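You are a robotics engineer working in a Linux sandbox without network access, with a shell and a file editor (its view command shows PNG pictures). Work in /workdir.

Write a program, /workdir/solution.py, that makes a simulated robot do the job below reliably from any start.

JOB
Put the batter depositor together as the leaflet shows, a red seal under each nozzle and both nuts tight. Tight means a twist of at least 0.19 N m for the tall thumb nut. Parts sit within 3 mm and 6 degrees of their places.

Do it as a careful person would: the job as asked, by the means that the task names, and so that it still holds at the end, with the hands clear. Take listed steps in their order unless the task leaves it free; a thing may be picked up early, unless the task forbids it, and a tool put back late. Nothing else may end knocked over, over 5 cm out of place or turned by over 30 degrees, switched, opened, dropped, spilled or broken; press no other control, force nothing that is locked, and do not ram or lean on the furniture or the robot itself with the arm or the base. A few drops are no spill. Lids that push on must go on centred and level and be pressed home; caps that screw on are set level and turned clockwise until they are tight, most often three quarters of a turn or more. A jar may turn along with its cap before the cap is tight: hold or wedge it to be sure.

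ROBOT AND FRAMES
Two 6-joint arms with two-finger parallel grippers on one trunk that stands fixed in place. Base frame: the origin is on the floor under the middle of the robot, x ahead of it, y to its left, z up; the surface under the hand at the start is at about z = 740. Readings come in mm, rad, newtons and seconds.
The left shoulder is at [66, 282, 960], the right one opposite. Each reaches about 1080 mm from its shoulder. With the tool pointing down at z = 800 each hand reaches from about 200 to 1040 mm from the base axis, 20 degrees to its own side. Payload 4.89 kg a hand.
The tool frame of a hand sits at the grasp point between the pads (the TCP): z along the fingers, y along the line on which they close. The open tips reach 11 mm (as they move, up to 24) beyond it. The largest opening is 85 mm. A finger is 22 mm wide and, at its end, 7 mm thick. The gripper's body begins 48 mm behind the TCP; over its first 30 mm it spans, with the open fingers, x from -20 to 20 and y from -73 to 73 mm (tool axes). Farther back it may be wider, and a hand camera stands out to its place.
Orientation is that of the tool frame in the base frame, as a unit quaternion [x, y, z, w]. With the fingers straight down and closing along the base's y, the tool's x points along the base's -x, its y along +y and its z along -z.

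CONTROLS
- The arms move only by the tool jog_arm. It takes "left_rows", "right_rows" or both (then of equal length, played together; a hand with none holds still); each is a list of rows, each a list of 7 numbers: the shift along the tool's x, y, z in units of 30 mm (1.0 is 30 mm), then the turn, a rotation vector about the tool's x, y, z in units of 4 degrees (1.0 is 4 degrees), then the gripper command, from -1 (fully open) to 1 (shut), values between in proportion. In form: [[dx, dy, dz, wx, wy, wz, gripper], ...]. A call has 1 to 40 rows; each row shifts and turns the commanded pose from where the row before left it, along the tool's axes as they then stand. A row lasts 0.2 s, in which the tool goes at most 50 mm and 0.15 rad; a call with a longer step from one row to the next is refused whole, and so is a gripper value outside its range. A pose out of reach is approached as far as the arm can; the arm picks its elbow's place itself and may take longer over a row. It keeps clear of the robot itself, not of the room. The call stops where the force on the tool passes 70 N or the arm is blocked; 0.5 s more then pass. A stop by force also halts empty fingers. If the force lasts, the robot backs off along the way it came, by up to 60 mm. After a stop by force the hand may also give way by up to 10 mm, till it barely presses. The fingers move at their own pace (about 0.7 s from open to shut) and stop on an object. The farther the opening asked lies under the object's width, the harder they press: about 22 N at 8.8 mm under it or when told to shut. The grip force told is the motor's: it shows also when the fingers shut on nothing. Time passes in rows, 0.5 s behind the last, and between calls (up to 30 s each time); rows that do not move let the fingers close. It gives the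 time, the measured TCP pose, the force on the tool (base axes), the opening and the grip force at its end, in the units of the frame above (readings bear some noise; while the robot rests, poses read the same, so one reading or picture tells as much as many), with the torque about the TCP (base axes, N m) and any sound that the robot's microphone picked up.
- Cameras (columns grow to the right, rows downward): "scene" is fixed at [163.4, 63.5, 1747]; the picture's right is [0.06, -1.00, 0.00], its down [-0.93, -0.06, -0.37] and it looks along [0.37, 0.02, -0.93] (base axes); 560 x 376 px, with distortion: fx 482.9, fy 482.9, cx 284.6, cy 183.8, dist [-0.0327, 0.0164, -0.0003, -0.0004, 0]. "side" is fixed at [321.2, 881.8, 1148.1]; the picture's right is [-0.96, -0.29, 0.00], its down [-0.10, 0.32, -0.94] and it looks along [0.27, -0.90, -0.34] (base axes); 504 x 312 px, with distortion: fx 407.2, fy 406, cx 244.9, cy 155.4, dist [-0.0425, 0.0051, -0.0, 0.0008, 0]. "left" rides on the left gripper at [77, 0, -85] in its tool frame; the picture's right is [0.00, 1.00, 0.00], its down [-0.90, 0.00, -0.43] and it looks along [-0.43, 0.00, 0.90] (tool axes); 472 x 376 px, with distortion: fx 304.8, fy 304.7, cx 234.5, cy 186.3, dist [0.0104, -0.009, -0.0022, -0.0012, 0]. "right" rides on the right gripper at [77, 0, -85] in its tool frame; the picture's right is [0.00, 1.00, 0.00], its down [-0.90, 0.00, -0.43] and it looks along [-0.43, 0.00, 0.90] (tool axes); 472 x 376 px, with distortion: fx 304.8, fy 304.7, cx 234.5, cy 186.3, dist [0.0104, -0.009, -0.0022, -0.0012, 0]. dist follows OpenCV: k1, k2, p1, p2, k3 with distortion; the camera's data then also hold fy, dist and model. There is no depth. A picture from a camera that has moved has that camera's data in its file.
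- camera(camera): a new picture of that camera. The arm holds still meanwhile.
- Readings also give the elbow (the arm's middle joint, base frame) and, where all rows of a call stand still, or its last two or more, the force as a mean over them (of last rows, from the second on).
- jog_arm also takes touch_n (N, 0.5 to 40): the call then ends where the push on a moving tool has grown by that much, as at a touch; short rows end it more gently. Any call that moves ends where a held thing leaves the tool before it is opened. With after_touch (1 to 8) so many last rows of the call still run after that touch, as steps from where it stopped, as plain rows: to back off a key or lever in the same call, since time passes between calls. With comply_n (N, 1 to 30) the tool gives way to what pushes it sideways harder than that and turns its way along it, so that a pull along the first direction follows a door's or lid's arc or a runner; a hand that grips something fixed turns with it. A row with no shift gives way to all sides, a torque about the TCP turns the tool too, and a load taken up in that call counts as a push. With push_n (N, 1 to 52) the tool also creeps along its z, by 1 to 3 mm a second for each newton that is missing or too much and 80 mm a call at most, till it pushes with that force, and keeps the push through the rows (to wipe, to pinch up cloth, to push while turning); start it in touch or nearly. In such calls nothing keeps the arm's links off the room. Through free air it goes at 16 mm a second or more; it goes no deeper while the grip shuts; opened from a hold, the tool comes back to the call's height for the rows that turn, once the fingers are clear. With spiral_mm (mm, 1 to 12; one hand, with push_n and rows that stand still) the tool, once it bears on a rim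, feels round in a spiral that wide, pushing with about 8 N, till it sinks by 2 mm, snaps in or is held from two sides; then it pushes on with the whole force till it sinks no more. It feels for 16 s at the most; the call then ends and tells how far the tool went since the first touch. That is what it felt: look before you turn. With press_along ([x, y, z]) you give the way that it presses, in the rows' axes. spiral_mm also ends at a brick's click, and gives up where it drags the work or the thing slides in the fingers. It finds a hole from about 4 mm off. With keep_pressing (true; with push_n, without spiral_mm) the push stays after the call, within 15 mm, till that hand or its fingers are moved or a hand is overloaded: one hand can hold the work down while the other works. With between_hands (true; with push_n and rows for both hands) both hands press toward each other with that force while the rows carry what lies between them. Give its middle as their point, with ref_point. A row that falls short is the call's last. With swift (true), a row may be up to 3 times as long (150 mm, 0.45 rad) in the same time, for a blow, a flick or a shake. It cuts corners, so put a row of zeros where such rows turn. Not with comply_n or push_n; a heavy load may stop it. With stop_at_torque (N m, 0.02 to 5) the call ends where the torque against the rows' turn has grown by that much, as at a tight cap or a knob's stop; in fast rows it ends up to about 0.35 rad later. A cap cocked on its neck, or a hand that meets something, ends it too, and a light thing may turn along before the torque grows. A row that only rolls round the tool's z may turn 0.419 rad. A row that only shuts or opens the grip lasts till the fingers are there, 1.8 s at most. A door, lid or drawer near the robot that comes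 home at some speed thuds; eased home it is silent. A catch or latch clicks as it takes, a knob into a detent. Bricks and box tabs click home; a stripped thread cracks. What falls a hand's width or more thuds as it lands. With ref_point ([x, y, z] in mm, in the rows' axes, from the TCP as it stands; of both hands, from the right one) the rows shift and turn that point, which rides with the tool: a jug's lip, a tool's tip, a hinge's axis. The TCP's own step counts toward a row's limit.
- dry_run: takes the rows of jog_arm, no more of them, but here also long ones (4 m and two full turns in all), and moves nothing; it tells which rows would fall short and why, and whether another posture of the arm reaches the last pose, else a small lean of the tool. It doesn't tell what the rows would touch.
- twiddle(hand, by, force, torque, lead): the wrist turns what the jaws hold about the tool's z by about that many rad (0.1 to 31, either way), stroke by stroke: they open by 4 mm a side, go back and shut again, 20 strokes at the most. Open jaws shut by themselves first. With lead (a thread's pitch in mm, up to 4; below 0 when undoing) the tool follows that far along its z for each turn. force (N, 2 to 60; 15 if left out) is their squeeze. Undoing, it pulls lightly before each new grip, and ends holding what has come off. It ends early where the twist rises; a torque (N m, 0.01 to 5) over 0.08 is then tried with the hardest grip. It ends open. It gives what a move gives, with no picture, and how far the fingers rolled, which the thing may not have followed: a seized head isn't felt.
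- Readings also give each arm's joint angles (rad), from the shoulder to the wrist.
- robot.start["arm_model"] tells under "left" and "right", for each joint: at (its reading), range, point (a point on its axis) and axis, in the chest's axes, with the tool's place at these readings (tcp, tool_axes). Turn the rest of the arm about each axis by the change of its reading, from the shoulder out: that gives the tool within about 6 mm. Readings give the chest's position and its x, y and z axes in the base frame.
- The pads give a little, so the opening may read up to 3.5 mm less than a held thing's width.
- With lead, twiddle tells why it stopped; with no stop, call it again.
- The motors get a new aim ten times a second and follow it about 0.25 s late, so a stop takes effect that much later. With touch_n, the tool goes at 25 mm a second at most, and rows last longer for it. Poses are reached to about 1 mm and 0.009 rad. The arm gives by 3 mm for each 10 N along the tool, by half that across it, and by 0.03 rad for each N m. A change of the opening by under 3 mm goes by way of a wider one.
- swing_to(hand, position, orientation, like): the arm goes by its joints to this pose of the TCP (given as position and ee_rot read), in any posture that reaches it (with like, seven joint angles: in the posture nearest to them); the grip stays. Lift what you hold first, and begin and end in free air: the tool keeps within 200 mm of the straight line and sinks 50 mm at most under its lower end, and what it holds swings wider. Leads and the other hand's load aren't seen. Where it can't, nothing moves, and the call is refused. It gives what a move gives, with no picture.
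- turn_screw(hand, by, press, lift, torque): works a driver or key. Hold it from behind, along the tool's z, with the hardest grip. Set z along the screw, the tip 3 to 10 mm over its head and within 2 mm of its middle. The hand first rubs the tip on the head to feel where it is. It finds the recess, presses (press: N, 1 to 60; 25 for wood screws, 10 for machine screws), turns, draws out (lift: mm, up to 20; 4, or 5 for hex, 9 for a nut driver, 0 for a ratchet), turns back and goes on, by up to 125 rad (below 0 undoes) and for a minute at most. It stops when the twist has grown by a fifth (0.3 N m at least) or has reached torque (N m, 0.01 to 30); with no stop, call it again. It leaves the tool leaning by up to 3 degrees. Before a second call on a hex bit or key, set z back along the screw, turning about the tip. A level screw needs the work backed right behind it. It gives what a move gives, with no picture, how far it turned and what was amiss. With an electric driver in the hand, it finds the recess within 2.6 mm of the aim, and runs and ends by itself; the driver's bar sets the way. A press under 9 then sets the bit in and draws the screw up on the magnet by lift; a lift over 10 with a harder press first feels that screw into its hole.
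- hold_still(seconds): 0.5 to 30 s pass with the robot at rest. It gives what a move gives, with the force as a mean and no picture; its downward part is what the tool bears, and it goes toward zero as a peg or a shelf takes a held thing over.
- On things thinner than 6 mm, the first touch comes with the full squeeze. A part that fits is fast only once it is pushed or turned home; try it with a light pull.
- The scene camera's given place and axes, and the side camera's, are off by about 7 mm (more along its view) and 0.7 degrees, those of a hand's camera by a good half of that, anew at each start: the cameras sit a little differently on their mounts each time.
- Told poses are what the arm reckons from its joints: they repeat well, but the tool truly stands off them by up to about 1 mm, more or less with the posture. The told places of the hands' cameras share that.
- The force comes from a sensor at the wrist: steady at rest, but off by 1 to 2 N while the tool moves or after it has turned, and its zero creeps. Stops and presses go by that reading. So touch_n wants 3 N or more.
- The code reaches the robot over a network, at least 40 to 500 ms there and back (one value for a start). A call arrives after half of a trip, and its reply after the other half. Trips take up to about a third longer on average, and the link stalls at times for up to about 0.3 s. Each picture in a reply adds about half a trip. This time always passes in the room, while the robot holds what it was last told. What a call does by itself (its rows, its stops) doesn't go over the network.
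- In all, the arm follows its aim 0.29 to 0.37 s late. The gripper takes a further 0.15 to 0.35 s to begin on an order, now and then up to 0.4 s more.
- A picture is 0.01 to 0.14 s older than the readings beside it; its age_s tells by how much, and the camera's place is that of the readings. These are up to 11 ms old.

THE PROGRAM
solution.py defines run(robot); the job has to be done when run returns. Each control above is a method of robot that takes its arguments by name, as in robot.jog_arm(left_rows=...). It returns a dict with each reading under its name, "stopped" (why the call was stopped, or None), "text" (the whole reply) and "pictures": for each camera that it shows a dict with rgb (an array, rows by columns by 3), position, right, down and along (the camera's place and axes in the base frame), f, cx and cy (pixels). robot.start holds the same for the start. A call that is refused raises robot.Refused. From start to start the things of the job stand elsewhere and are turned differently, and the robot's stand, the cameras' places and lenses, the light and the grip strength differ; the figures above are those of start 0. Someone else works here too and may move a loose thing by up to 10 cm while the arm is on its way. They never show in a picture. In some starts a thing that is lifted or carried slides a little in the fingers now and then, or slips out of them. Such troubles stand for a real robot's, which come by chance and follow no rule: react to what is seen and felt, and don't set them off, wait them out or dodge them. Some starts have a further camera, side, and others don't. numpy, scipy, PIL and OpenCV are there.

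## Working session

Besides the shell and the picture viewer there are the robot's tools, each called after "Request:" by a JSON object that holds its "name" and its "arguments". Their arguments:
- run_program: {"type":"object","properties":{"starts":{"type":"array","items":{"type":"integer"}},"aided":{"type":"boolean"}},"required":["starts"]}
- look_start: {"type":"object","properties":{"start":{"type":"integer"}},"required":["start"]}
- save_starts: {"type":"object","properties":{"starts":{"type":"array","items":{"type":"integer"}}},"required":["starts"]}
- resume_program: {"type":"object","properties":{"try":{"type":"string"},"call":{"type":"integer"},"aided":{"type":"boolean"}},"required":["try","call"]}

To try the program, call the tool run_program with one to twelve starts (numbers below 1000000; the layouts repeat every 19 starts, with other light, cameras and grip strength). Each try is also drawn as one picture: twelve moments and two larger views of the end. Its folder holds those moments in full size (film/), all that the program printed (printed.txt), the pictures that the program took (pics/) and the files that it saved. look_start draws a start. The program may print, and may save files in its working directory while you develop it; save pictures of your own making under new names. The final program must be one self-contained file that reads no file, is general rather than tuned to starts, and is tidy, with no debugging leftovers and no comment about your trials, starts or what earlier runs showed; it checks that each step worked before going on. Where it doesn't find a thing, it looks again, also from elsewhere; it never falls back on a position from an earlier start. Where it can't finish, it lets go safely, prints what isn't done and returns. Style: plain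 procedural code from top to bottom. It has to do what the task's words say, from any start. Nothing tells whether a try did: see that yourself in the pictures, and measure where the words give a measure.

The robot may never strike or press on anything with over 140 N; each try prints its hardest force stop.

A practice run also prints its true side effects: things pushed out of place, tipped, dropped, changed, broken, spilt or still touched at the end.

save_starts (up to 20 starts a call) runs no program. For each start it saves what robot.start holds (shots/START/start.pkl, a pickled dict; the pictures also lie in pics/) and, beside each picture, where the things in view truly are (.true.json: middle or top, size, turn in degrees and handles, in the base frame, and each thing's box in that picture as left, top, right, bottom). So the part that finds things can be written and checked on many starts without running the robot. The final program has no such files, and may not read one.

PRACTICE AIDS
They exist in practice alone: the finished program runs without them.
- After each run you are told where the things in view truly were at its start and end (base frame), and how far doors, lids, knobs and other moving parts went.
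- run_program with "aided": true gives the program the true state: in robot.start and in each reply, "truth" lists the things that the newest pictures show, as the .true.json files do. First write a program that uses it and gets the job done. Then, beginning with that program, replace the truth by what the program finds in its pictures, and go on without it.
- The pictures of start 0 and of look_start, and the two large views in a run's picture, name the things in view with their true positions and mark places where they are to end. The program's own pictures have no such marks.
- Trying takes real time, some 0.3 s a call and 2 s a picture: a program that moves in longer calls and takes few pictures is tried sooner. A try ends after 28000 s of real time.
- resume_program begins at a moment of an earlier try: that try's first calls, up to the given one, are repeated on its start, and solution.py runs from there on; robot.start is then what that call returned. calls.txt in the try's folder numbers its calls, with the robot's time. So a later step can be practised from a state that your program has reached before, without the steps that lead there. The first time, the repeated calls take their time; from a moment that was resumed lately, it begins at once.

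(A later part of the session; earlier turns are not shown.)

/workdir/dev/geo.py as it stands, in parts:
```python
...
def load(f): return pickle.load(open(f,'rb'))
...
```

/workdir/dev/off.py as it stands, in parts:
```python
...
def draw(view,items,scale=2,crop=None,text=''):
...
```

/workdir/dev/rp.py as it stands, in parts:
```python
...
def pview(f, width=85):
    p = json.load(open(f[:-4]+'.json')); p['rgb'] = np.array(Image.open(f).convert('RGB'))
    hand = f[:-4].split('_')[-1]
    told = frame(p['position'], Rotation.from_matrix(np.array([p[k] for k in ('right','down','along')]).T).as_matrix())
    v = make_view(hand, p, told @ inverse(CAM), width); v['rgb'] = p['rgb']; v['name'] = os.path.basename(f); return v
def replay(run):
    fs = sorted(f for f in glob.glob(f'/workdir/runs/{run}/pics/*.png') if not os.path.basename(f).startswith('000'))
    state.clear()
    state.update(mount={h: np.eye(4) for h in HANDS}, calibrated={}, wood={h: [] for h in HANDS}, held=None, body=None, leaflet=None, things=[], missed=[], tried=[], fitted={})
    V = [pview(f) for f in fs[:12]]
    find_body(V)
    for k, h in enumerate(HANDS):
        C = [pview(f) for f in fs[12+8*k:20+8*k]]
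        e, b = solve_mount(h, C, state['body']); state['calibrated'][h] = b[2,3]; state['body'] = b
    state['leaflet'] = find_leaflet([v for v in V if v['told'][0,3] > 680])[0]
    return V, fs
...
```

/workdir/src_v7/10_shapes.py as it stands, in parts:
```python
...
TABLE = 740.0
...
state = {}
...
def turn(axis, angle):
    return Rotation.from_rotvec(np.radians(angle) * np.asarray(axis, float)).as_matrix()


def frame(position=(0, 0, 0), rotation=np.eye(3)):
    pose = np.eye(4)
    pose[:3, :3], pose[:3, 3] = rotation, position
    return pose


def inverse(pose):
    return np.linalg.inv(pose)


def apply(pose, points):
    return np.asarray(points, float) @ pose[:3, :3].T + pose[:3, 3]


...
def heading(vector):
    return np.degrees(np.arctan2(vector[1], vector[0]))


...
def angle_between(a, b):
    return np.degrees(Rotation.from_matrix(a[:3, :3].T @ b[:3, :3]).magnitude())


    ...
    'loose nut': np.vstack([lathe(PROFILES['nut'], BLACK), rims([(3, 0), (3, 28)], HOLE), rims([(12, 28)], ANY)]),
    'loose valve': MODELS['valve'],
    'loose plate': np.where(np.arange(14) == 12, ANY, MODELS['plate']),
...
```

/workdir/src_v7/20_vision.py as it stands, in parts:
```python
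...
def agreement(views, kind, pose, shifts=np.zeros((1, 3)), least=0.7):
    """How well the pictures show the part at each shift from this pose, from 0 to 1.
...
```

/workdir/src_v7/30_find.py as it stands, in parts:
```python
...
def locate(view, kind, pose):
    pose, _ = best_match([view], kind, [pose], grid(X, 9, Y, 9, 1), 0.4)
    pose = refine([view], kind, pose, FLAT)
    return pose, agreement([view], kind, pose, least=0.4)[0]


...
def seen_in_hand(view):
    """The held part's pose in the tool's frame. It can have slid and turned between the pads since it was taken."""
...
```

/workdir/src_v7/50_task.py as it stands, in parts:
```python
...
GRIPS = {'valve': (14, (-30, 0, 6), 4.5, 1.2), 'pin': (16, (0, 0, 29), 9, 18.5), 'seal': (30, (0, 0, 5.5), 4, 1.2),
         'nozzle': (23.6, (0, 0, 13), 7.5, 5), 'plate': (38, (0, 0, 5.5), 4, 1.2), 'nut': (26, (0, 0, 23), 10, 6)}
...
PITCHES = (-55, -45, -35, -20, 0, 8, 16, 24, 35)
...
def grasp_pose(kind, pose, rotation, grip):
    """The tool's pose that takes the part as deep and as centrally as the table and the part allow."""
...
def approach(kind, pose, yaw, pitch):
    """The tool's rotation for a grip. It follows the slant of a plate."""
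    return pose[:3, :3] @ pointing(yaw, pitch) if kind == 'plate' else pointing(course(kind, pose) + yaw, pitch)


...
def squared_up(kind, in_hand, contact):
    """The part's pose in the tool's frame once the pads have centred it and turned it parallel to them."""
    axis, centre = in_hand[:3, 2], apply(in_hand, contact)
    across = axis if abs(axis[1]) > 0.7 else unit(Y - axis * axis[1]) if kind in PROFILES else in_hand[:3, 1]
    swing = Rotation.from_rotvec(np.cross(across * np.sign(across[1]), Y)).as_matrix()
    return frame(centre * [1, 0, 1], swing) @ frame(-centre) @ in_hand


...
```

Request:
{"name": "run_program", "arguments": {"starts": [130,131,132,133,134,135,136,137,138,139,140,148]}}

```text
start 130: the program ran to its end; ended at 1600 s after 481 calls; force stops 0; side effects: none; picture: runs/031_start130/film.png
truly, at the start (base frame, mm): depositor body middle [665.0, -150.0, 793.0], turned -90.0 degrees; slide valve middle [532.0, -351.0, 754.0], turned 92.0 degrees; stop pin middle [825.0, 69.0, 757.0], turned -45.0 degrees; red seal middle [776.0, -85.0, 744.0], turned -76.0 degrees; steel nozzle middle [550.0, -104.0, 759.0], turned -152.0 degrees; red seal middle [639.0, 144.0, 744.0], turned 145.0 degrees; steel nozzle middle [655.0, -420.0, 759.0], turned -29.0 degrees; red seal middle [467.0, -53.0, 744.0], turned -12.0 degrees; steel nozzle middle [773.0, -446.0, 759.0], turned -54.0 degrees; red seal middle [553.0, -50.0, 744.0], turned 87.0 degrees; steel nozzle middle [914.0, -494.0, 759.0], turned 33.0 degrees; clamp plate middle [443.0, 80.0, 744.0], turned 144.0 degrees; tall thumb nut middle [748.0, -340.0, 754.0], turned -108.0 degrees; tall thumb nut middle [682.0, -329.0, 754.0], turned 111.0 degrees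; pin block middle [780.0, 45.0, 751.0], turned -90.0 degrees
truly, at the end (base frame, mm): depositor body middle [665.0, -150.0, 793.0], turned -90.0 degrees; slide valve middle [665.0, -151.0, 804.0], turned -90.0 degrees; stop pin middle [665.0, -12.0, 801.0], turned -134.0 degrees; red seal middle [665.0, -87.0, 816.0], turned -105.0 degrees; steel nozzle middle [666.0, -213.0, 839.0], turned 178.0 degrees; red seal middle [665.0, -213.0, 816.0], turned 114.0 degrees; steel nozzle middle [666.0, -171.0, 839.0], turned 2.0 degrees; red seal middle [666.0, -129.0, 816.0], turned -43.0 degrees; steel nozzle middle [666.0, -87.0, 839.0], turned -23.0 degrees; red seal middle [665.0, -171.0, 816.0], turned 56.0 degrees; steel nozzle middle [666.0, -129.0, 839.0], turned 62.0 degrees; clamp plate middle [666.0, -150.0, 828.0], turned 90.0 degrees; tall thumb nut middle [665.0, -260.0, 846.0], turned -144.0 degrees; tall thumb nut middle [665.0, -40.0, 846.0], turned 82.0 degrees; grinding cone middle [575.0, -710.0, 751.0], turned -90.0 degrees; vanilla ganache disc middle [685.0, 442.0, 748.0], turned -90.0 degrees
Trouble: the valve binds in the bore.
Trouble: the valve binds in the bore.
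Trouble: the valve binds in the bore.
Trouble: the valve binds in the bore.
The depositor is put together and both nuts are tight.

start 131: the program ran to its end; ended at 1048 s after 274 calls; force stops 0; side effects: none; picture: runs/031_start131/film.png
truly, at the start (base frame, mm): depositor body middle [657.0, 104.0, 793.0], turned -90.0 degrees; slide valve middle [479.0, -179.0, 754.0], turned -153.0 degrees; stop pin middle [630.0, 393.0, 757.0], turned 45.0 degrees; red seal middle [780.0, 216.0, 744.0], turned -36.0 degrees; steel nozzle middle [761.0, -13.0, 759.0], turned 97.0 degrees; red seal middle [689.0, 282.0, 744.0], turned -97.0 degrees; steel nozzle middle [501.0, 52.0, 759.0], turned 55.0 degrees; red seal middle [718.0, 430.0, 744.0], turned 93.0 degrees; steel nozzle middle [891.0, -232.0, 759.0], turned -14.0 degrees; red seal middle [454.0, 282.0, 744.0], turned -169.0 degrees; steel nozzle middle [786.0, 138.0, 759.0], turned 121.0 degrees; clamp plate middle [431.0, 153.0, 744.0], turned -174.0 degrees; tall thumb nut middle [732.0, -187.0, 754.0], turned 148.0 degrees; tall thumb nut middle [743.0, -126.0, 754.0], turned -3.0 degrees; pin block middle [780.0, 295.0, 751.0], turned -90.0 degrees; leaflet middle [929.0, 50.0, 873.0], turned -90.0 degrees
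truly, at the end (base frame, mm): depositor body middle [657.0, 104.0, 793.0], turned -90.0 degrees; slide valve middle [657.0, 104.0, 804.0], turned -90.0 degrees; stop pin middle [657.0, 241.0, 801.0], turned 14.0 degrees; red seal middle [656.0, 125.0, 816.0], turned -67.0 degrees; steel nozzle middle [656.0, 125.0, 839.0], turned 143.0 degrees; red seal middle [657.0, 167.0, 816.0], turned -50.0 degrees; steel nozzle middle [657.0, 83.0, 839.0], turned 84.0 degrees; red seal middle [657.0, 41.0, 816.0], turned 64.0 degrees; steel nozzle middle [657.0, 167.0, 839.0], turned 16.0 degrees; red seal middle [657.0, 83.0, 816.0], turned 164.0 degrees; steel nozzle middle [657.0, 41.0, 839.0], turned 91.0 degrees; clamp plate middle [656.0, 104.0, 828.0], turned 90.0 degrees; tall thumb nut middle [657.0, -6.0, 846.0], turned 131.0 degrees; tall thumb nut middle [657.0, 214.0, 846.0], turned -4.0 degrees; grinding cone middle [575.0, -460.0, 751.0], turned -90.0 degrees; flour drawer middle [592.0, -556.0, 760.0], turned -84.0 degrees
The depositor is put together and both nuts are tight.

start 132: the program ran to its end; ended at 1088 s after 280 calls; force stops 0; side effects: none; picture: runs/031_start132/film.png
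truly, at the start (base frame, mm): depositor body middle [607.0, -64.0, 793.0], turned -93.0 degrees; slide valve middle [428.0, -422.0, 754.0], turned 37.0 degrees; stop pin middle [728.0, -128.0, 757.0], turned 141.0 degrees; red seal middle [652.0, 150.0, 744.0], turned -117.0 degrees; steel nozzle middle [722.0, 8.0, 759.0], turned 147.0 degrees; red seal middle [377.0, -16.0, 744.0], turned 106.0 degrees; steel nozzle middle [588.0, -234.0, 759.0], turned 18.0 degrees; red seal middle [410.0, 52.0, 744.0], turned -57.0 degrees; steel nozzle middle [431.0, -134.0, 759.0], turned -108.0 degrees; red seal middle [408.0, 180.0, 744.0], turned -34.0 degrees; steel nozzle middle [500.0, -183.0, 759.0], turned 98.0 degrees; clamp plate middle [495.0, 30.0, 744.0], turned -90.0 degrees; tall thumb nut middle [693.0, -351.0, 754.0], turned -105.0 degrees; tall thumb nut middle [559.0, -290.0, 754.0], turned -83.0 degrees; pin block middle [730.0, 95.0, 751.0], turned -90.0 degrees; leaflet middle [879.0, -150.0, 873.0], turned -90.0 degrees
truly, at the end (base frame, mm): depositor body middle [606.0, -64.0, 793.0], turned -93.0 degrees; slide valve middle [607.0, -65.0, 804.0], turned -93.0 degrees; stop pin middle [613.0, 72.0, 801.0], turned 167.0 degrees; red seal middle [606.0, -85.0, 816.0], turned -136.0 degrees; steel nozzle middle [607.0, -44.0, 839.0], turned 114.0 degrees; red seal middle [609.0, -1.0, 816.0], turned 72.0 degrees; steel nozzle middle [603.0, -127.0, 839.0], turned 30.0 degrees; red seal middle [607.0, -43.0, 816.0], turned -77.0 degrees; steel nozzle middle [605.0, -86.0, 839.0], turned -80.0 degrees; red seal middle [603.0, -127.0, 816.0], turned -83.0 degrees; steel nozzle middle [610.0, -2.0, 839.0], turned 125.0 degrees; clamp plate middle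 [607.0, -65.0, 828.0], turned -93.0 degrees; tall thumb nut middle [601.0, -174.0, 846.0], turned 164.0 degrees; tall thumb nut middle [612.0, 46.0, 846.0], turned 54.0 degrees; grinding cone middle [525.0, -660.0, 751.0], turned -90.0 degrees; vanilla ganache disc middle [635.0, 492.0, 748.0], turned -90.0 degrees
The depositor is put together and both nuts are tight.

start 133: the program ran to its end; ended at 1124 s after 278 calls; force stops 0; side effects: none; picture: runs/031_start133/film.png
truly, at the start (base frame, mm): depositor body middle [602.0, 84.0, 793.0], turned -88.0 degrees; slide valve middle [425.0, -184.0, 754.0], turned -173.0 degrees; stop pin middle [718.0, 134.0, 757.0], turned -59.0 degrees; red seal middle [527.0, 345.0, 744.0], turned 88.0 degrees; steel nozzle middle [729.0, 80.0, 759.0], turned -15.0 degrees; red seal middle [396.0, 181.0, 744.0], turned 67.0 degrees; steel nozzle middle [632.0, -159.0, 759.0], turned -46.0 degrees; red seal middle [616.0, 329.0, 744.0], turned -127.0 degrees; steel nozzle middle [723.0, -182.0, 759.0], turned -170.0 degrees; red seal middle [712.0, 362.0, 744.0], turned 131.0 degrees; steel nozzle middle [749.0, -280.0, 759.0], turned -36.0 degrees; clamp plate middle [501.0, 189.0, 744.0], turned -89.0 degrees; tall thumb nut middle [734.0, -40.0, 754.0], turned 89.0 degrees; tall thumb nut middle [712.0, 20.0, 754.0], turned 71.0 degrees; pin block middle [730.0, 245.0, 751.0], turned -90.0 degrees; vanilla ganache disc middle [635.0, 642.0, 748.0], turned -90.0 degrees
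truly, at the end (base frame, mm): depositor body middle [602.0, 84.0, 793.0], turned -88.0 degrees; slide valve middle [602.0, 83.0, 804.0], turned -88.0 degrees; stop pin middle [596.0, 221.0, 801.0], turned -71.0 degrees; red seal middle [602.0, 105.0, 816.0], turned 91.0 degrees; steel nozzle middle [605.0, 21.0, 839.0], turned 18.0 degrees; red seal middle [600.0, 147.0, 816.0], turned 40.0 degrees; steel nozzle middle [600.0, 147.0, 839.0], turned -12.0 degrees; steel nozzle middle [602.0, 104.0, 839.0], turned -137.0 degrees; red seal middle [605.0, 21.0, 816.0], turned 106.0 degrees; steel nozzle middle [603.0, 62.0, 839.0], turned -4.0 degrees; clamp plate middle [603.0, 83.0, 828.0], turned -88.0 degrees; tall thumb nut middle [607.0, -26.0, 846.0], turned 4.0 degrees; tall thumb nut middle [598.0, 194.0, 846.0], turned -141.0 degrees; grinding cone middle [525.0, -510.0, 751.0], turned -90.0 degrees; flour drawer middle [542.0, -606.0, 760.0], turned -84.0 degrees; grinding ring middle [605.0, -500.0, 755.0], turned -90.0 degrees
The depositor is put together and both nuts are tight.

start 134: the program ran to its end; ended at 1454 s after 389 calls; force stops 0; side effects: none; picture: runs/031_start134/film.png
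truly, at the start (base frame, mm): depositor body middle [607.0, 24.0, 793.0], turned 93.0 degrees; slide valve middle [495.0, -136.0, 754.0], turned -90.0 degrees; stop pin middle [732.0, -76.0, 757.0], turned 151.0 degrees; red seal middle [709.0, 51.0, 744.0], turned -1.0 degrees; steel nozzle middle [444.0, -121.0, 759.0], turned -145.0 degrees; red seal middle [623.0, 256.0, 744.0], turned -47.0 degrees; steel nozzle middle [404.0, -197.0, 759.0], turned 23.0 degrees; red seal middle [818.0, 299.0, 744.0], turned 155.0 degrees; steel nozzle middle [643.0, -193.0, 759.0], turned -39.0 degrees; red seal middle [496.0, 254.0, 744.0], turned 14.0 degrees; steel nozzle middle [632.0, -329.0, 759.0], turned -90.0 degrees; clamp plate middle [373.0, 99.0, 744.0], turned -172.0 degrees; tall thumb nut middle [701.0, -14.0, 754.0], turned -9.0 degrees; tall thumb nut middle [649.0, -283.0, 754.0], turned 7.0 degrees; pin block middle [730.0, 245.0, 751.0], turned -90.0 degrees; leaflet middle [879.0, 0.0, 873.0], turned -90.0 degrees
truly, at the end (base frame, mm): depositor body middle [606.0, 24.0, 793.0], turned 93.0 degrees; slide valve middle [606.0, 23.0, 804.0], turned -87.0 degrees; stop pin middle [600.0, 161.0, 801.0], turned -176.0 degrees; red seal middle [604.0, 87.0, 816.0], turned -42.0 degrees; steel nozzle middle [608.0, 3.0, 839.0], turned -112.0 degrees; red seal middle [609.0, -39.0, 816.0], turned -74.0 degrees; steel nozzle middle [606.0, 45.0, 839.0], turned 55.0 degrees; red seal middle [607.0, 3.0, 816.0], turned 128.0 degrees; steel nozzle middle [610.0, -39.0, 839.0], turned -22.0 degrees; red seal middle [605.0, 45.0, 816.0], turned -13.0 degrees; steel nozzle middle [604.0, 87.0, 839.0], turned -58.0 degrees; clamp plate middle [607.0, 24.0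, 828.0], turned 93.0 degrees; tall thumb nut middle [601.0, 134.0, 846.0], turned -67.0 degrees; tall thumb nut middle [611.0, -86.0, 846.0], turned -33.0 degrees; grinding cone middle [525.0, -510.0, 751.0], turned -90.0 degrees; flour drawer middle [542.0, -606.0, 760.0], turned -84.0 degrees
Trouble: the valve is not where it was.
Trouble: the seat of the valve is not where it was.
Trouble: the valve binds in the bore.
The depositor is put together and both nuts are tight.

start 135: the program ran to its end; ended at 1051 s after 276 calls; force stops 0; side effects: none; picture: runs/031_start135/film.png
truly, at the start (base frame, mm): depositor body middle [780.0, 61.0, 793.0], turned -81.0 degrees; slide valve middle [789.0, -293.0, 754.0], turned -114.0 degrees; stop pin middle [749.0, 320.0, 757.0], turned 83.0 degrees; red seal middle [878.0, 328.0, 744.0], turned 106.0 degrees; steel nozzle middle [650.0, 138.0, 759.0], turned 19.0 degrees; red seal middle [638.0, 26.0, 744.0], turned 148.0 degrees; steel nozzle middle [637.0, -325.0, 759.0], turned 130.0 degrees; red seal middle [756.0, 245.0, 744.0], turned 46.0 degrees; steel nozzle middle [524.0, -127.0, 759.0], turned 61.0 degrees; red seal middle [685.0, 254.0, 744.0], turned 70.0 degrees; steel nozzle middle [638.0, -216.0, 759.0], turned 161.0 degrees; clamp plate middle [451.0, 149.0, 744.0], turned -25.0 degrees; tall thumb nut middle [623.0, -143.0, 754.0], turned 22.0 degrees; tall thumb nut middle [543.0, -227.0, 754.0], turned 19.0 degrees; grinding ring middle [705.0, -500.0, 755.0], turned -90.0 degrees; grinding cone middle [625.0, -510.0, 751.0], turned -90.0 degrees
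truly, at the end (base frame, mm): depositor body middle [779.0, 61.0, 793.0], turned -81.0 degrees; slide valve middle [779.0, 60.0, 804.0], turned -81.0 degrees; stop pin middle [757.0, 197.0, 801.0], turned 64.0 degrees; red seal middle [782.0, 40.0, 816.0], turned 84.0 degrees; steel nozzle middle [769.0, 123.0, 839.0], turned -2.0 degrees; red seal middle [769.0, 123.0, 816.0], turned 127.0 degrees; steel nozzle middle [789.0, -2.0, 839.0], turned 170.0 degrees; red seal middle [776.0, 81.0, 816.0], turned 55.0 degrees; steel nozzle middle [776.0, 81.0, 839.0], turned 100.0 degrees; red seal middle [790.0, -2.0, 816.0], turned 53.0 degrees; steel nozzle middle [783.0, 39.0, 839.0], turned -159.0 degrees; clamp plate middle [779.0, 60.0, 828.0], turned -81.0 degrees; tall thumb nut middle [797.0, -48.0, 846.0], turned -54.0 degrees; tall thumb nut middle [762.0, 169.0, 846.0], turned 103.0 degrees; grinding cone middle [625.0, -510.0, 751.0], turned -90.0 degrees; flour drawer middle [642.0, -606.0, 760.0], turned -84.0 degrees
The depositor is put together and both nuts are tight.

start 136: the program ran to its end; ended at 1320 s after 361 calls; force stops 0; side effects: none; picture: runs/031_start136/film.png
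truly, at the start (base frame, mm): depositor body middle [665.0, 0.0, 793.0], turned -90.0 degrees; slide valve middle [460.0, -284.0, 754.0], turned -39.0 degrees; stop pin middle [688.0, 208.0, 757.0], turned 161.0 degrees; red seal middle [777.0, 105.0, 744.0], turned 29.0 degrees; steel nozzle middle [486.0, -29.0, 759.0], turned -106.0 degrees; red seal middle [779.0, -1.0, 744.0], turned -160.0 degrees; steel nozzle middle [775.0, -213.0, 759.0], turned 78.0 degrees; red seal middle [833.0, 285.0, 744.0], turned 15.0 degrees; steel nozzle middle [966.0, -302.0, 759.0], turned -66.0 degrees; red seal middle [550.0, 46.0, 744.0], turned -141.0 degrees; steel nozzle middle [656.0, -222.0, 759.0], turned -120.0 degrees; clamp plate middle [469.0, 152.0, 744.0], turned -16.0 degrees; tall thumb nut middle [855.0, -275.0, 754.0], turned 34.0 degrees; tall thumb nut middle [876.0, -329.0, 754.0], turned 165.0 degrees; bronze bush middle [745.0, -535.0, 760.0], turned -90.0 degrees; grinding ring middle [655.0, -550.0, 755.0], turned -90.0 degrees
truly, at the end (base frame, mm): depositor body middle [665.0, 0.0, 793.0], turned -90.0 degrees; slide valve middle [665.0, -1.0, 804.0], turned -90.0 degrees; stop pin middle [665.0, 138.0, 801.0], turned 130.0 degrees; red seal middle [665.0, -21.0, 816.0], turned -1.0 degrees; steel nozzle middle [665.0, -21.0, 839.0], turned -76.0 degrees; red seal middle [665.0, 63.0, 816.0], turned -132.0 degrees; steel nozzle middle [665.0, 21.0, 839.0], turned 109.0 degrees; red seal middle [665.0, -63.0, 816.0], turned -15.0 degrees; steel nozzle middle [665.0, -63.0, 839.0], turned -36.0 degrees; red seal middle [665.0, 21.0, 816.0], turned -170.0 degrees; steel nozzle middle [665.0, 63.0, 839.0], turned -90.0 degrees; clamp plate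 middle [666.0, 0.0, 828.0], turned -90.0 degrees; tall thumb nut middle [665.0, 110.0, 846.0], turned 174.0 degrees; tall thumb nut middle [665.0, -110.0, 846.0], turned 76.0 degrees; grinding cone middle [575.0, -560.0, 751.0], turned -90.0 degrees; flour drawer middle [592.0, -656.0, 760.0], turned -84.0 degrees
Trouble: the grip on the valve is lost.
The valve has slipped out of the fingers.
Trouble: the nozzle is not where it was.
The depositor is put together and both nuts are tight.

start 137: the program ran to its end; ended at 1058 s after 278 calls; force stops 0; side effects: none; picture: runs/031_start137/film.png
truly, at the start (base frame, mm): depositor body middle [621.0, -33.0, 793.0], turned -94.0 degrees; slide valve middle [393.0, -172.0, 754.0], turned 33.0 degrees; stop pin middle [858.0, 182.0, 757.0], turned 48.0 degrees; red seal middle [722.0, 88.0, 744.0], turned -86.0 degrees; steel nozzle middle [461.0, -374.0, 759.0], turned -3.0 degrees; red seal middle [512.0, 166.0, 744.0], turned -2.0 degrees; steel nozzle middle [640.0, -213.0, 759.0], turned -178.0 degrees; red seal middle [707.0, 281.0, 744.0], turned -116.0 degrees; steel nozzle middle [711.0, -433.0, 759.0], turned -125.0 degrees; red seal middle [597.0, 196.0, 744.0], turned -14.0 degrees; steel nozzle middle [580.0, -233.0, 759.0], turned 72.0 degrees; clamp plate middle [374.0, 90.0, 744.0], turned -65.0 degrees; tall thumb nut middle [495.0, -314.0, 754.0], turned -13.0 degrees; tall thumb nut middle [678.0, -269.0, 754.0], turned -102.0 degrees; leaflet middle [874.0, -97.0, 873.0], turned -89.0 degrees; pin block middle [730.0, 145.0, 751.0], turned -90.0 degrees
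truly, at the end (base frame, mm): depositor body middle [621.0, -33.0, 793.0], turned -94.0 degrees; slide valve middle [621.0, -34.0, 804.0], turned -94.0 degrees; stop pin middle [631.0, 104.0, 801.0], turned 29.0 degrees; red seal middle [625.0, 30.0, 816.0], turned -77.0 degrees; steel nozzle middle [622.0, -12.0, 839.0], turned 24.0 degrees; red seal middle [622.0, -12.0, 816.0], turned -36.0 degrees; steel nozzle middle [617.0, -96.0, 839.0], turned 148.0 degrees; red seal middle [617.0, -96.0, 816.0], turned -147.0 degrees; steel nozzle middle [620.0, -54.0, 839.0], turned -99.0 degrees; red seal middle [620.0, -54.0, 816.0], turned -49.0 degrees; steel nozzle middle [625.0, 29.0, 839.0], turned 98.0 degrees; clamp plate middle [621.0, -33.0, 828.0], turned -94.0 degrees; tall thumb nut middle [628.0, 76.0, 846.0], turned 128.0 degrees; tall thumb nut middle [614.0, -143.0, 846.0], turned 166.0 degrees; grinding cone middle [525.0, -610.0, 751.0], turned -90.0 degrees; grinding ring middle [605.0, -600.0, 755.0], turned -90.0 degrees
The depositor is put together and both nuts are tight.

start 138: the program ran to its end; ended at 1066 s after 283 calls; force stops 0; side effects: none; picture: runs/031_start138/film.png
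truly, at the start (base frame, mm): depositor body middle [750.0, -25.0, 793.0], turned -92.0 degrees; slide valve middle [593.0, -229.0, 754.0], turned -172.0 degrees; stop pin middle [826.0, 274.0, 757.0], turned 75.0 degrees; red seal middle [755.0, 162.0, 744.0], turned -89.0 degrees; steel nozzle middle [993.0, -307.0, 759.0], turned -31.0 degrees; red seal middle [866.0, 341.0, 744.0], turned 40.0 degrees; steel nozzle middle [937.0, -386.0, 759.0], turned -35.0 degrees; red seal middle [787.0, 231.0, 744.0], turned 179.0 degrees; steel nozzle middle [874.0, 49.0, 759.0], turned -159.0 degrees; red seal middle [709.0, 349.0, 744.0], turned -30.0 degrees; steel nozzle middle [867.0, -46.0, 759.0], turned 165.0 degrees; clamp plate middle [530.0, 71.0, 744.0], turned -130.0 degrees; tall thumb nut middle [631.0, -300.0, 754.0], turned 157.0 degrees; tall thumb nut middle [797.0, -193.0, 754.0], turned -98.0 degrees; grinding cone middle [675.0, -560.0, 751.0], turned -90.0 degrees; grinding ring middle [755.0, -550.0, 755.0], turned -90.0 degrees
truly, at the end (base frame, mm): depositor body middle [750.0, -25.0, 793.0], turned -91.0 degrees; slide valve middle [750.0, -26.0, 804.0], turned -91.0 degrees; stop pin middle [753.0, 112.0, 801.0], turned 44.0 degrees; red seal middle [751.0, 38.0, 816.0], turned -92.0 degrees; steel nozzle middle [749.0, -88.0, 839.0], turned -1.0 degrees; steel nozzle middle [751.0, 38.0, 839.0], turned -6.0 degrees; red seal middle [748.0, -88.0, 816.0], turned 148.0 degrees; steel nozzle middle [751.0, -4.0, 839.0], turned 169.0 degrees; red seal middle [749.0, -46.0, 816.0], turned -60.0 degrees; steel nozzle middle [750.0, -46.0, 839.0], turned -167.0 degrees; clamp plate middle [750.0, -26.0, 828.0], turned -91.0 degrees; tall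 thumb nut middle [748.0, -135.0, 846.0], turned 67.0 degrees; tall thumb nut middle [753.0, 85.0, 846.0], turned -26.0 degrees; grinding cone middle [675.0, -560.0, 751.0], turned -90.0 degrees
The depositor is put together and both nuts are tight.

start 139: the program ran to its end; ended at 1087 s after 275 calls; force stops 0; side effects: none; picture: runs/031_start139/film.png
truly, at the start (base frame, mm): depositor body middle [715.0, 50.0, 793.0], turned -90.0 degrees; slide valve middle [614.0, -157.0, 754.0], turned 94.0 degrees; stop pin middle [564.0, 178.0, 757.0], turned 18.0 degrees; red seal middle [588.0, 225.0, 744.0], turned -1.0 degrees; steel nozzle middle [816.0, 11.0, 759.0], turned -57.0 degrees; red seal middle [670.0, 287.0, 744.0], turned 67.0 degrees; steel nozzle middle [881.0, -208.0, 759.0], turned 20.0 degrees; red seal middle [822.0, 161.0, 744.0], turned -5.0 degrees; steel nozzle middle [751.0, -226.0, 759.0], turned 0.0 degrees; red seal middle [764.0, 230.0, 744.0], turned -167.0 degrees; steel nozzle middle [832.0, -151.0, 759.0], turned -159.0 degrees; clamp plate middle [505.0, -55.0, 744.0], turned 79.0 degrees; tall thumb nut middle [731.0, -335.0, 754.0], turned -31.0 degrees; tall thumb nut middle [766.0, -143.0, 754.0], turned 144.0 degrees; grinding ring middle [705.0, -500.0, 755.0], turned -90.0 degrees; bronze bush middle [795.0, -485.0, 760.0], turned -90.0 degrees
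truly, at the end (base frame, mm): depositor body middle [715.0, 50.0, 793.0], turned -90.0 degrees; slide valve middle [715.0, 49.0, 804.0], turned -90.0 degrees; stop pin middle [715.0, 187.0, 801.0], turned -12.0 degrees; red seal middle [715.0, 29.0, 816.0], turned -32.0 degrees; steel nozzle middle [715.0, -13.0, 839.0], turned -102.0 degrees; red seal middle [715.0, -13.0, 816.0], turned 38.0 degrees; steel nozzle middle [715.0, 29.0, 839.0], turned 50.0 degrees; red seal middle [715.0, 71.0, 816.0], turned -37.0 degrees; steel nozzle middle [715.0, 71.0, 839.0], turned 30.0 degrees; red seal middle [715.0, 113.0, 816.0], turned 88.0 degrees; steel nozzle middle [715.0, 113.0, 839.0], turned -129.0 degrees; clamp plate middle [714.0, 50.0, 828.0], turned 90.0 degrees; tall thumb nut middle [715.0, -60.0, 846.0], turned -48.0 degrees; tall thumb nut middle [715.0, 160.0, 846.0], turned 113.0 degrees; grinding cone middle [625.0, -510.0, 751.0], turned -90.0 degrees; flour drawer middle [642.0, -606.0, 760.0], turned -84.0 degrees
The depositor is put together and both nuts are tight.

start 140: the program ran to its end; ended at 1214 s after 330 calls; force stops 0; side effects: none; picture: runs/031_start140/film.png
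truly, at the start (base frame, mm): depositor body middle [615.0, 65.0, 793.0], turned -91.0 degrees; slide valve middle [399.0, -79.0, 754.0], turned 95.0 degrees; stop pin middle [714.0, 77.0, 757.0], turned -123.0 degrees; red seal middle [501.0, 62.0, 744.0], turned 88.0 degrees; steel nozzle middle [766.0, -297.0, 759.0], turned -110.0 degrees; red seal middle [746.0, 176.0, 744.0], turned 26.0 degrees; steel nozzle middle [742.0, -192.0, 759.0], turned 101.0 degrees; red seal middle [829.0, 326.0, 744.0], turned 70.0 degrees; steel nozzle middle [656.0, -191.0, 759.0], turned 151.0 degrees; red seal middle [725.0, 20.0, 744.0], turned -105.0 degrees; steel nozzle middle [683.0, -314.0, 759.0], turned -128.0 degrees; clamp plate middle [505.0, 274.0, 744.0], turned 93.0 degrees; tall thumb nut middle [455.0, -180.0, 754.0], turned 78.0 degrees; tall thumb nut middle [619.0, -105.0, 754.0], turned 93.0 degrees; pin block middle [730.0, 245.0, 751.0], turned -90.0 degrees; leaflet middle [881.0, -33.0, 873.0], turned -89.0 degrees
truly, at the end (base frame, mm): depositor body middle [615.0, 65.0, 793.0], turned -91.0 degrees; slide valve middle [615.0, 65.0, 804.0], turned -91.0 degrees; stop pin middle [617.0, 203.0, 801.0], turned -147.0 degrees; red seal middle [615.0, 86.0, 816.0], turned 117.0 degrees; steel nozzle middle [614.0, 2.0, 839.0], turned -81.0 degrees; red seal middle [615.0, 128.0, 816.0], turned -19.0 degrees; steel nozzle middle [616.0, 128.0, 839.0], turned 131.0 degrees; red seal middle [614.0, 2.0, 816.0], turned 39.0 degrees; steel nozzle middle [615.0, 45.0, 839.0], turned -180.0 degrees; red seal middle [614.0, 44.0, 816.0], turned -76.0 degrees; steel nozzle middle [615.0, 86.0, 839.0], turned -100.0 degrees; clamp plate middle [615.0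, 66.0, 828.0], turned 89.0 degrees; tall thumb nut middle [613.0, -45.0, 846.0], turned 56.0 degrees; tall thumb nut middle [616.0, 175.0, 846.0], turned 75.0 degrees; grinding cone middle [525.0, -510.0, 751.0], turned -90.0 degrees; flour drawer middle [542.0, -606.0, 760.0], turned -84.0 degrees
Trouble: the grip on the valve is lost.
The valve has slipped out of the fingers.
The depositor is put together and both nuts are tight.

start 148: the program ran to its end; ended at 990 s after 273 calls; force stops 0; side effects: none; picture: runs/031_start148/film.png
truly, at the start (base frame, mm): depositor body middle [615.0, -150.0, 793.0], turned -90.0 degrees; slide valve middle [544.0, -383.0, 754.0], turned 173.0 degrees; stop pin middle [563.0, 152.0, 757.0], turned 75.0 degrees; red seal middle [506.0, -197.0, 744.0], turned -133.0 degrees; steel nozzle middle [416.0, -263.0, 759.0], turned 115.0 degrees; red seal middle [690.0, 160.0, 744.0], turned 169.0 degrees; steel nozzle middle [717.0, -179.0, 759.0], turned -34.0 degrees; red seal middle [874.0, 72.0, 744.0], turned 73.0 degrees; steel nozzle middle [768.0, -498.0, 759.0], turned -154.0 degrees; red seal middle [424.0, 164.0, 744.0], turned -65.0 degrees; steel nozzle middle [630.0, -513.0, 759.0], turned -159.0 degrees; clamp plate middle [434.0, 21.0, 744.0], turned 135.0 degrees; tall thumb nut middle [476.0, -252.0, 754.0], turned 159.0 degrees; tall thumb nut middle [704.0, -461.0, 754.0], turned 119.0 degrees; pin block middle [730.0, 45.0, 751.0], turned -90.0 degrees; vanilla ganache disc middle [635.0, 442.0, 748.0], turned -90.0 degrees
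truly, at the end (base frame, mm): depositor body middle [614.0, -150.0, 793.0], turned -90.0 degrees; slide valve middle [615.0, -151.0, 804.0], turned -90.0 degrees; stop pin middle [614.0, -12.0, 801.0], turned 45.0 degrees; red seal middle [615.0, -87.0, 816.0], turned -104.0 degrees; steel nozzle middle [615.0, -171.0, 839.0], turned 145.0 degrees; red seal middle [615.0, -213.0, 816.0], turned 138.0 degrees; steel nozzle middle [614.0, -213.0, 839.0], turned 12.0 degrees; red seal middle [614.0, -129.0, 816.0], turned 74.0 degrees; steel nozzle middle [615.0, -87.0, 839.0], turned -124.0 degrees; red seal middle [614.0, -171.0, 816.0], turned -97.0 degrees; steel nozzle middle [615.0, -129.0, 839.0], turned -129.0 degrees; clamp plate middle [615.0, -151.0, 828.0], turned 90.0 degrees; tall thumb nut middle [614.0, -40.0, 846.0], turned 173.0 degrees; tall thumb nut middle [614.0, -260.0, 846.0], turned 96.0 degrees; grinding cone middle [525.0, -710.0, 751.0], turned -90.0 degrees; vanilla ganache disc middle [635.0, 442.0, 748.0], turned -90.0 degrees
The depositor is put together and both nuts are tight.
```

```bash
cd /workdir && cp solution.py dev/solution_v7.py; for s in 130 134; do echo == $s; ls runs/031_start$s/pics/*.png | xargs -n1 basename | sed 's/.png//; s/ight//; s/eft//' | sed -n '30,90p' | tr '\n' ' '; echo; done; awk '$1>58 && $1<290 {printf "%s:%.0f:%s ", $1,$2-p,substr($4,1,1)} {p=$2}' runs/031_start130/calls.txt
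```

```text
== 130
074_r 076_r 079_r 082_r 088_r 111_r 114_r 116_r 118_r 141_r 143_r 146_r 156_l 158_l 160_l 162_l 164_l 167_l 171_r 173_r 175_r 178_r 180_r 182_r 184_r 187_r 189_r 191_r 194_r 199_r 221_r 223_r 225_r 227_r 249_r 251_r 253_r 262_l 264_l 266_l 269_l 271_l 273_l 277_r 279_r 281_r 283_r 285_r 288_r 290_r 292_r 294_r 296_r 299_r 304_r 313_r 318_r 321_l 327_l 333_l 336_r 
== 134
073_r 076_r 078_r 081_r 086_l 088_l 090_l 093_l 095_l 097_l 102_r 104_r 107_r 109_r 111_r 113_r 116_r 120_l 122_l 124_l 129_r 135_r 138_r 140_r 143_r 145_r 159_r 161_r 163_r 173_l 175_l 177_l 179_l 181_l 183_l 188_r 190_r 192_r 194_r 196_r 199_r 201_r 204_l 207_l 209_l 213_r 218_r 227_r 233_r 235_r 240_r 246_r 248_r 256_l 261_l 268_l 270_l 275_l 281_l 283_l 288_l 
59:0:c 60:3:j 61:0:c 62:27:j 63:0:c 64:2:j 65:2:j 66:2:j 67:9:j 68:0:c 69:4:j 70:1:j 71:2:j 72:1:j 73:2:j 74:1:j 75:2:j 76:1:j 77:2:j 78:1:j 79:2:j 80:1:j 81:2:j 82:1:j 83:3:j 84:2:j 85:3:j 86:2:h 87:6:j 88:0:c 89:3:j 90:0:c 91:3:j 92:0:c 93:5:j 94:0:c 95:4:j 96:1:j 97:2:j 98:1:j 99:2:j 100:1:j 101:2:j 102:1:j 103:2:j 104:1:j 105:2:j 106:1:j 107:2:j 108:1:j 109:3:j 110:2:j 111:3:j 112:2:h 113:6:j 114:0:c 115:3:j 116:0:c 117:3:j 118:0:c 119:12:j 120:3:j 121:2:j 122:2:j 123:2:h 124:6:j 125:4:j 126:0:c 127:3:j 128:0:c 129:3:j 130:0:c 131:3:j 132:0:c 133:3:j 134:0:c 135:3:j 136:0:c 137:3:j 138:4:j 139:2:j 140:0:c 141:3:j 142:0:c 143:3:j 144:0:c 145:3:j 146:0:c 147:3:j 148:0:c 149:3:j 150:0:c 151:10:j 152:0:c 153:5:j 154:0:c 155:3:j 156:0:c 157:3:j 158:0:c 159:33:j 160:0:c 161:2:j 162:3:j 163:2:j 164:9:j 165:0:c 166:4:j 167:2:j 168:2:j 169:1:j 170:2:j 171:1:j 172:2:j 173:1:j 174:2:j 175:1:j 176:2:j 177:1:j 178:2:j 179:1:j 180:2:j 181:2:j 182:3:j 183:2:h 184:6:j 185:0:c 186:3:j 187:0:c 188:3:j 189:0:c 190:5:j 191:0:c 192:4:j 193:1:j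 194:2:j 195:1:j 196:2:j 197:1:j 198:2:j 199:1:j 200:2:j 201:1:j 202:2:j 203:1:j 204:2:j 205:1:j 206:3:j 207:2:j 208:4:j 209:2:h 210:6:j 211:0:c 212:3:j 213:0:c 214:3:j 215:0:c 216:14:j 217:4:j 218:2:j 219:2:j 220:2:h 221:6:j 222:4:j 223:0:c 224:3:j 225:0:c 226:3:j 227:0:c 228:3:j 229:0:c 230:3:j 231:0:c 232:3:j 233:0:c 234:3:j 235:3:j 236:2:j 237:0:c 238:3:j 239:0:c 240:3:j 241:0:c 242:3:j 243:0:c 244:3:j 245:0:c 246:3:j 247:0:c 248:10:j 249:0:c 250:5:j 251:0:c 252:3:j 253:0:c 254:3:j 255:0:c 256:32:j 257:0:c 258:2:j 259:3:j 260:2:j 261:9:j 262:0:c 263:4:j 264:1:j 265:3:j 266:4:j 267:2:j 268:2:j 269:3:j 270:0:c 271:3:j 272:9:j 273:2:j 274:2:j 275:0:c 276:11:j 277:7:j 278:0:c 279:2:j 280:3:j 281:2:j 282:7:j 283:0:c 284:2:j 285:2:j 286:5:j 287:2:j 288:2:j 289:0:c 
```

View /workdir/runs/031_start130/film.png

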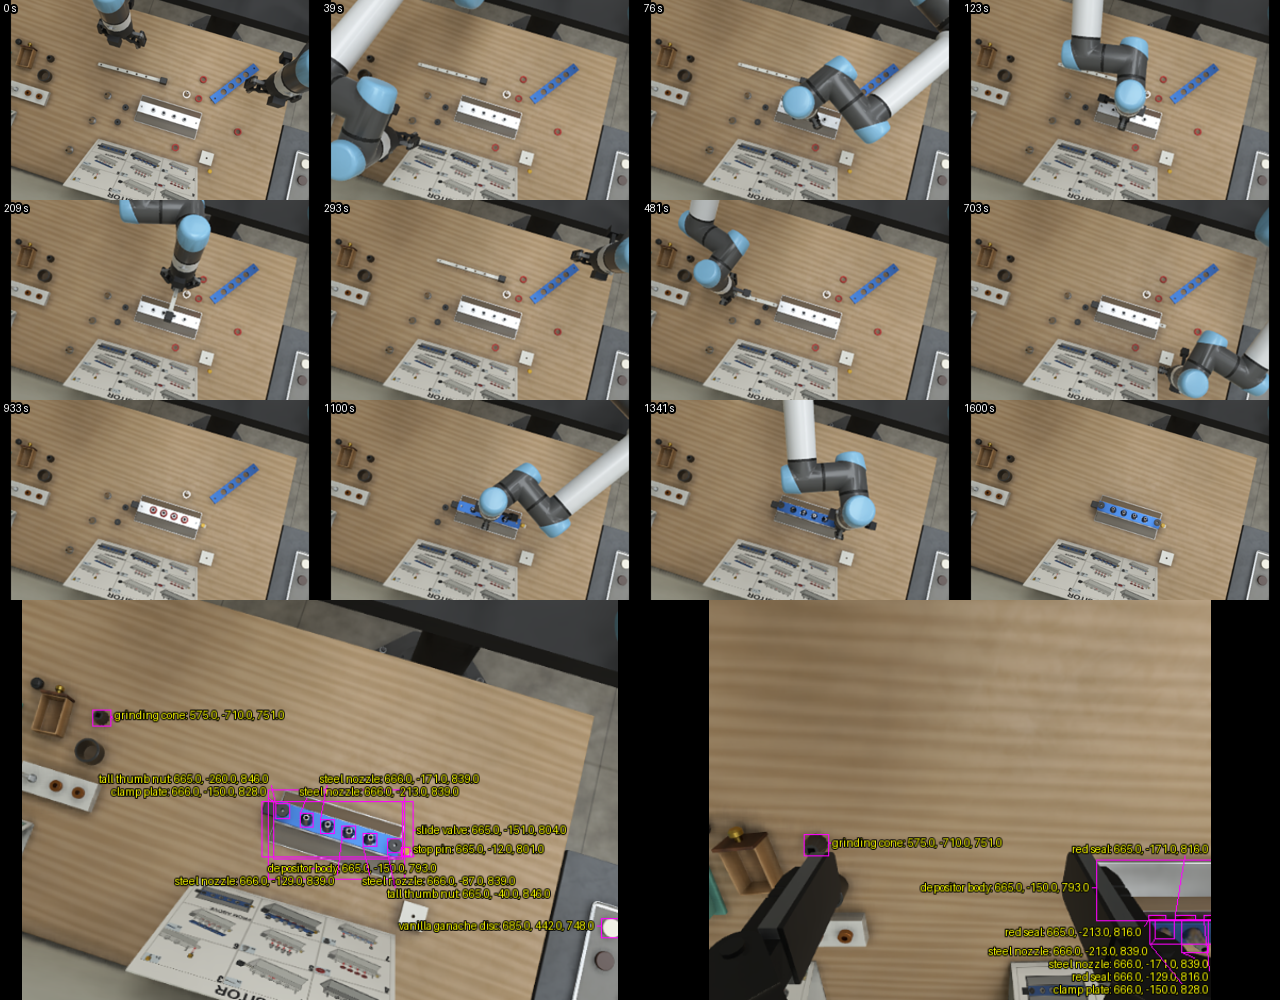

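```bash
cd /workdir/dev && cat > t35.py <<'E'
from rp import *
I=[]
for run,pairs in (('031_start130',(('082','088'),('082','118'),('194','199'),('194','227'),('299','304'))),('031_start134',(('129','135'),('129','145'),('213','218')))):
    f=f'/tmp/{run}.pkl'
    if not os.path.exists(f):
        V,fs=replay(run); pickle.dump((V,dict(state),fs),open(f,'wb'))
    V,st,fs=pickle.load(open(f,'rb')); state.update(st)
    print(run,'mount',state['mount']['right'][:3,3],Rotation.from_matrix(state['mount']['right'][:3,:3]).as_rotvec(degrees=True),state['calibrated'])
    for a,b in pairs:
        va=pview(f'/workdir/runs/{run}/pics/{a}_right.png',28); vb=pview(f'/workdir/runs/{run}/pics/{b}_right.png',12.5)
        g=va['tool']@frame(45*Z)
        opts=[]
        for flip in (0,180):
            p=frame(g[:3,3]*[1,1,0]+TABLE*Z,turn(Z,heading(g[:3,0])+flip))@frame(30*X); opts.append(locate(va,'valve',p))
        p,s=max(opts,key=lambda o:o[1])
        R=min((approach('valve',p,y,pi) for y in (0,180) for pi in PITCHES),key=lambda R:angle_between(frame(rotation=R),g))
        g=grasp_pose('valve',p,R,GRIPS['valve']); ih=squared_up('valve',inverse(g)@p,GRIPS['valve'][1])
        state['held']={'hand':'right','kind':'valve','pose':ih,'taken':ih,'width':14}
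        se=seen_in_hand(vb); d=inverse(ih)@se
        tip=apply(d,[152,0,6])-[152,0,6]
        t='%s %s xdir %.0f tip %s ang %.1f sc %.2f->%.2f'%(run[-3:],b,ih[0,0],tip.round(1),angle_between(ih,se),agreement([vb],'loose valve',vb['tool']@ih,least=.3)[0],agreement([vb],'loose valve',vb['tool']@se,least=.3)[0])
        print(t,round(s,2)); I.append(draw(vb,[('loose valve',vb['tool']@ih)],1,text=t))
cv2.imwrite('a.png',cat(I,4))
E
python t35.py
```

```text
031_start130 mount [ 1.86  1.55 -2.68] [ 0.26  0.36 -0.61] {'left': np.float64(739.3187902310038), 'right': np.float64(740.0561189322772)}
130 088 xdir 1 tip [0. 0. 0.] ang 0.0 sc 0.89->0.89 0.95
130 118 xdir 1 tip [0. 0. 0.] ang 0.0 sc 0.88->0.88 0.95
130 199 xdir 1 tip [-0.1  0.  -5.4] ang 1.5 sc 0.88->0.95 0.95
130 227 xdir 1 tip [-0.2  0.1 -5.4] ang 1.5 sc 0.85->0.91 0.95
130 304 xdir -1 tip [0. 0. 0.] ang 0.0 sc 0.80->0.80 0.99
031_start134 mount [-4.94  2.03 -3.67] [ 0.33 -0.37 -0.15] {'left': np.float64(740.0052387615588), 'right': np.float64(739.924167751919)}
134 135 xdir -1 tip [-0.8  0.3 -7.1] ang 3.5 sc 0.62->0.80 0.95
134 145 xdir -1 tip [-0.7  0.2 -7.7] ang 3.6 sc 0.64->0.81 0.95
134 218 xdir -1 tip [0. 0. 0.] ang 0.0 sc 0.94->0.94 0.95
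```

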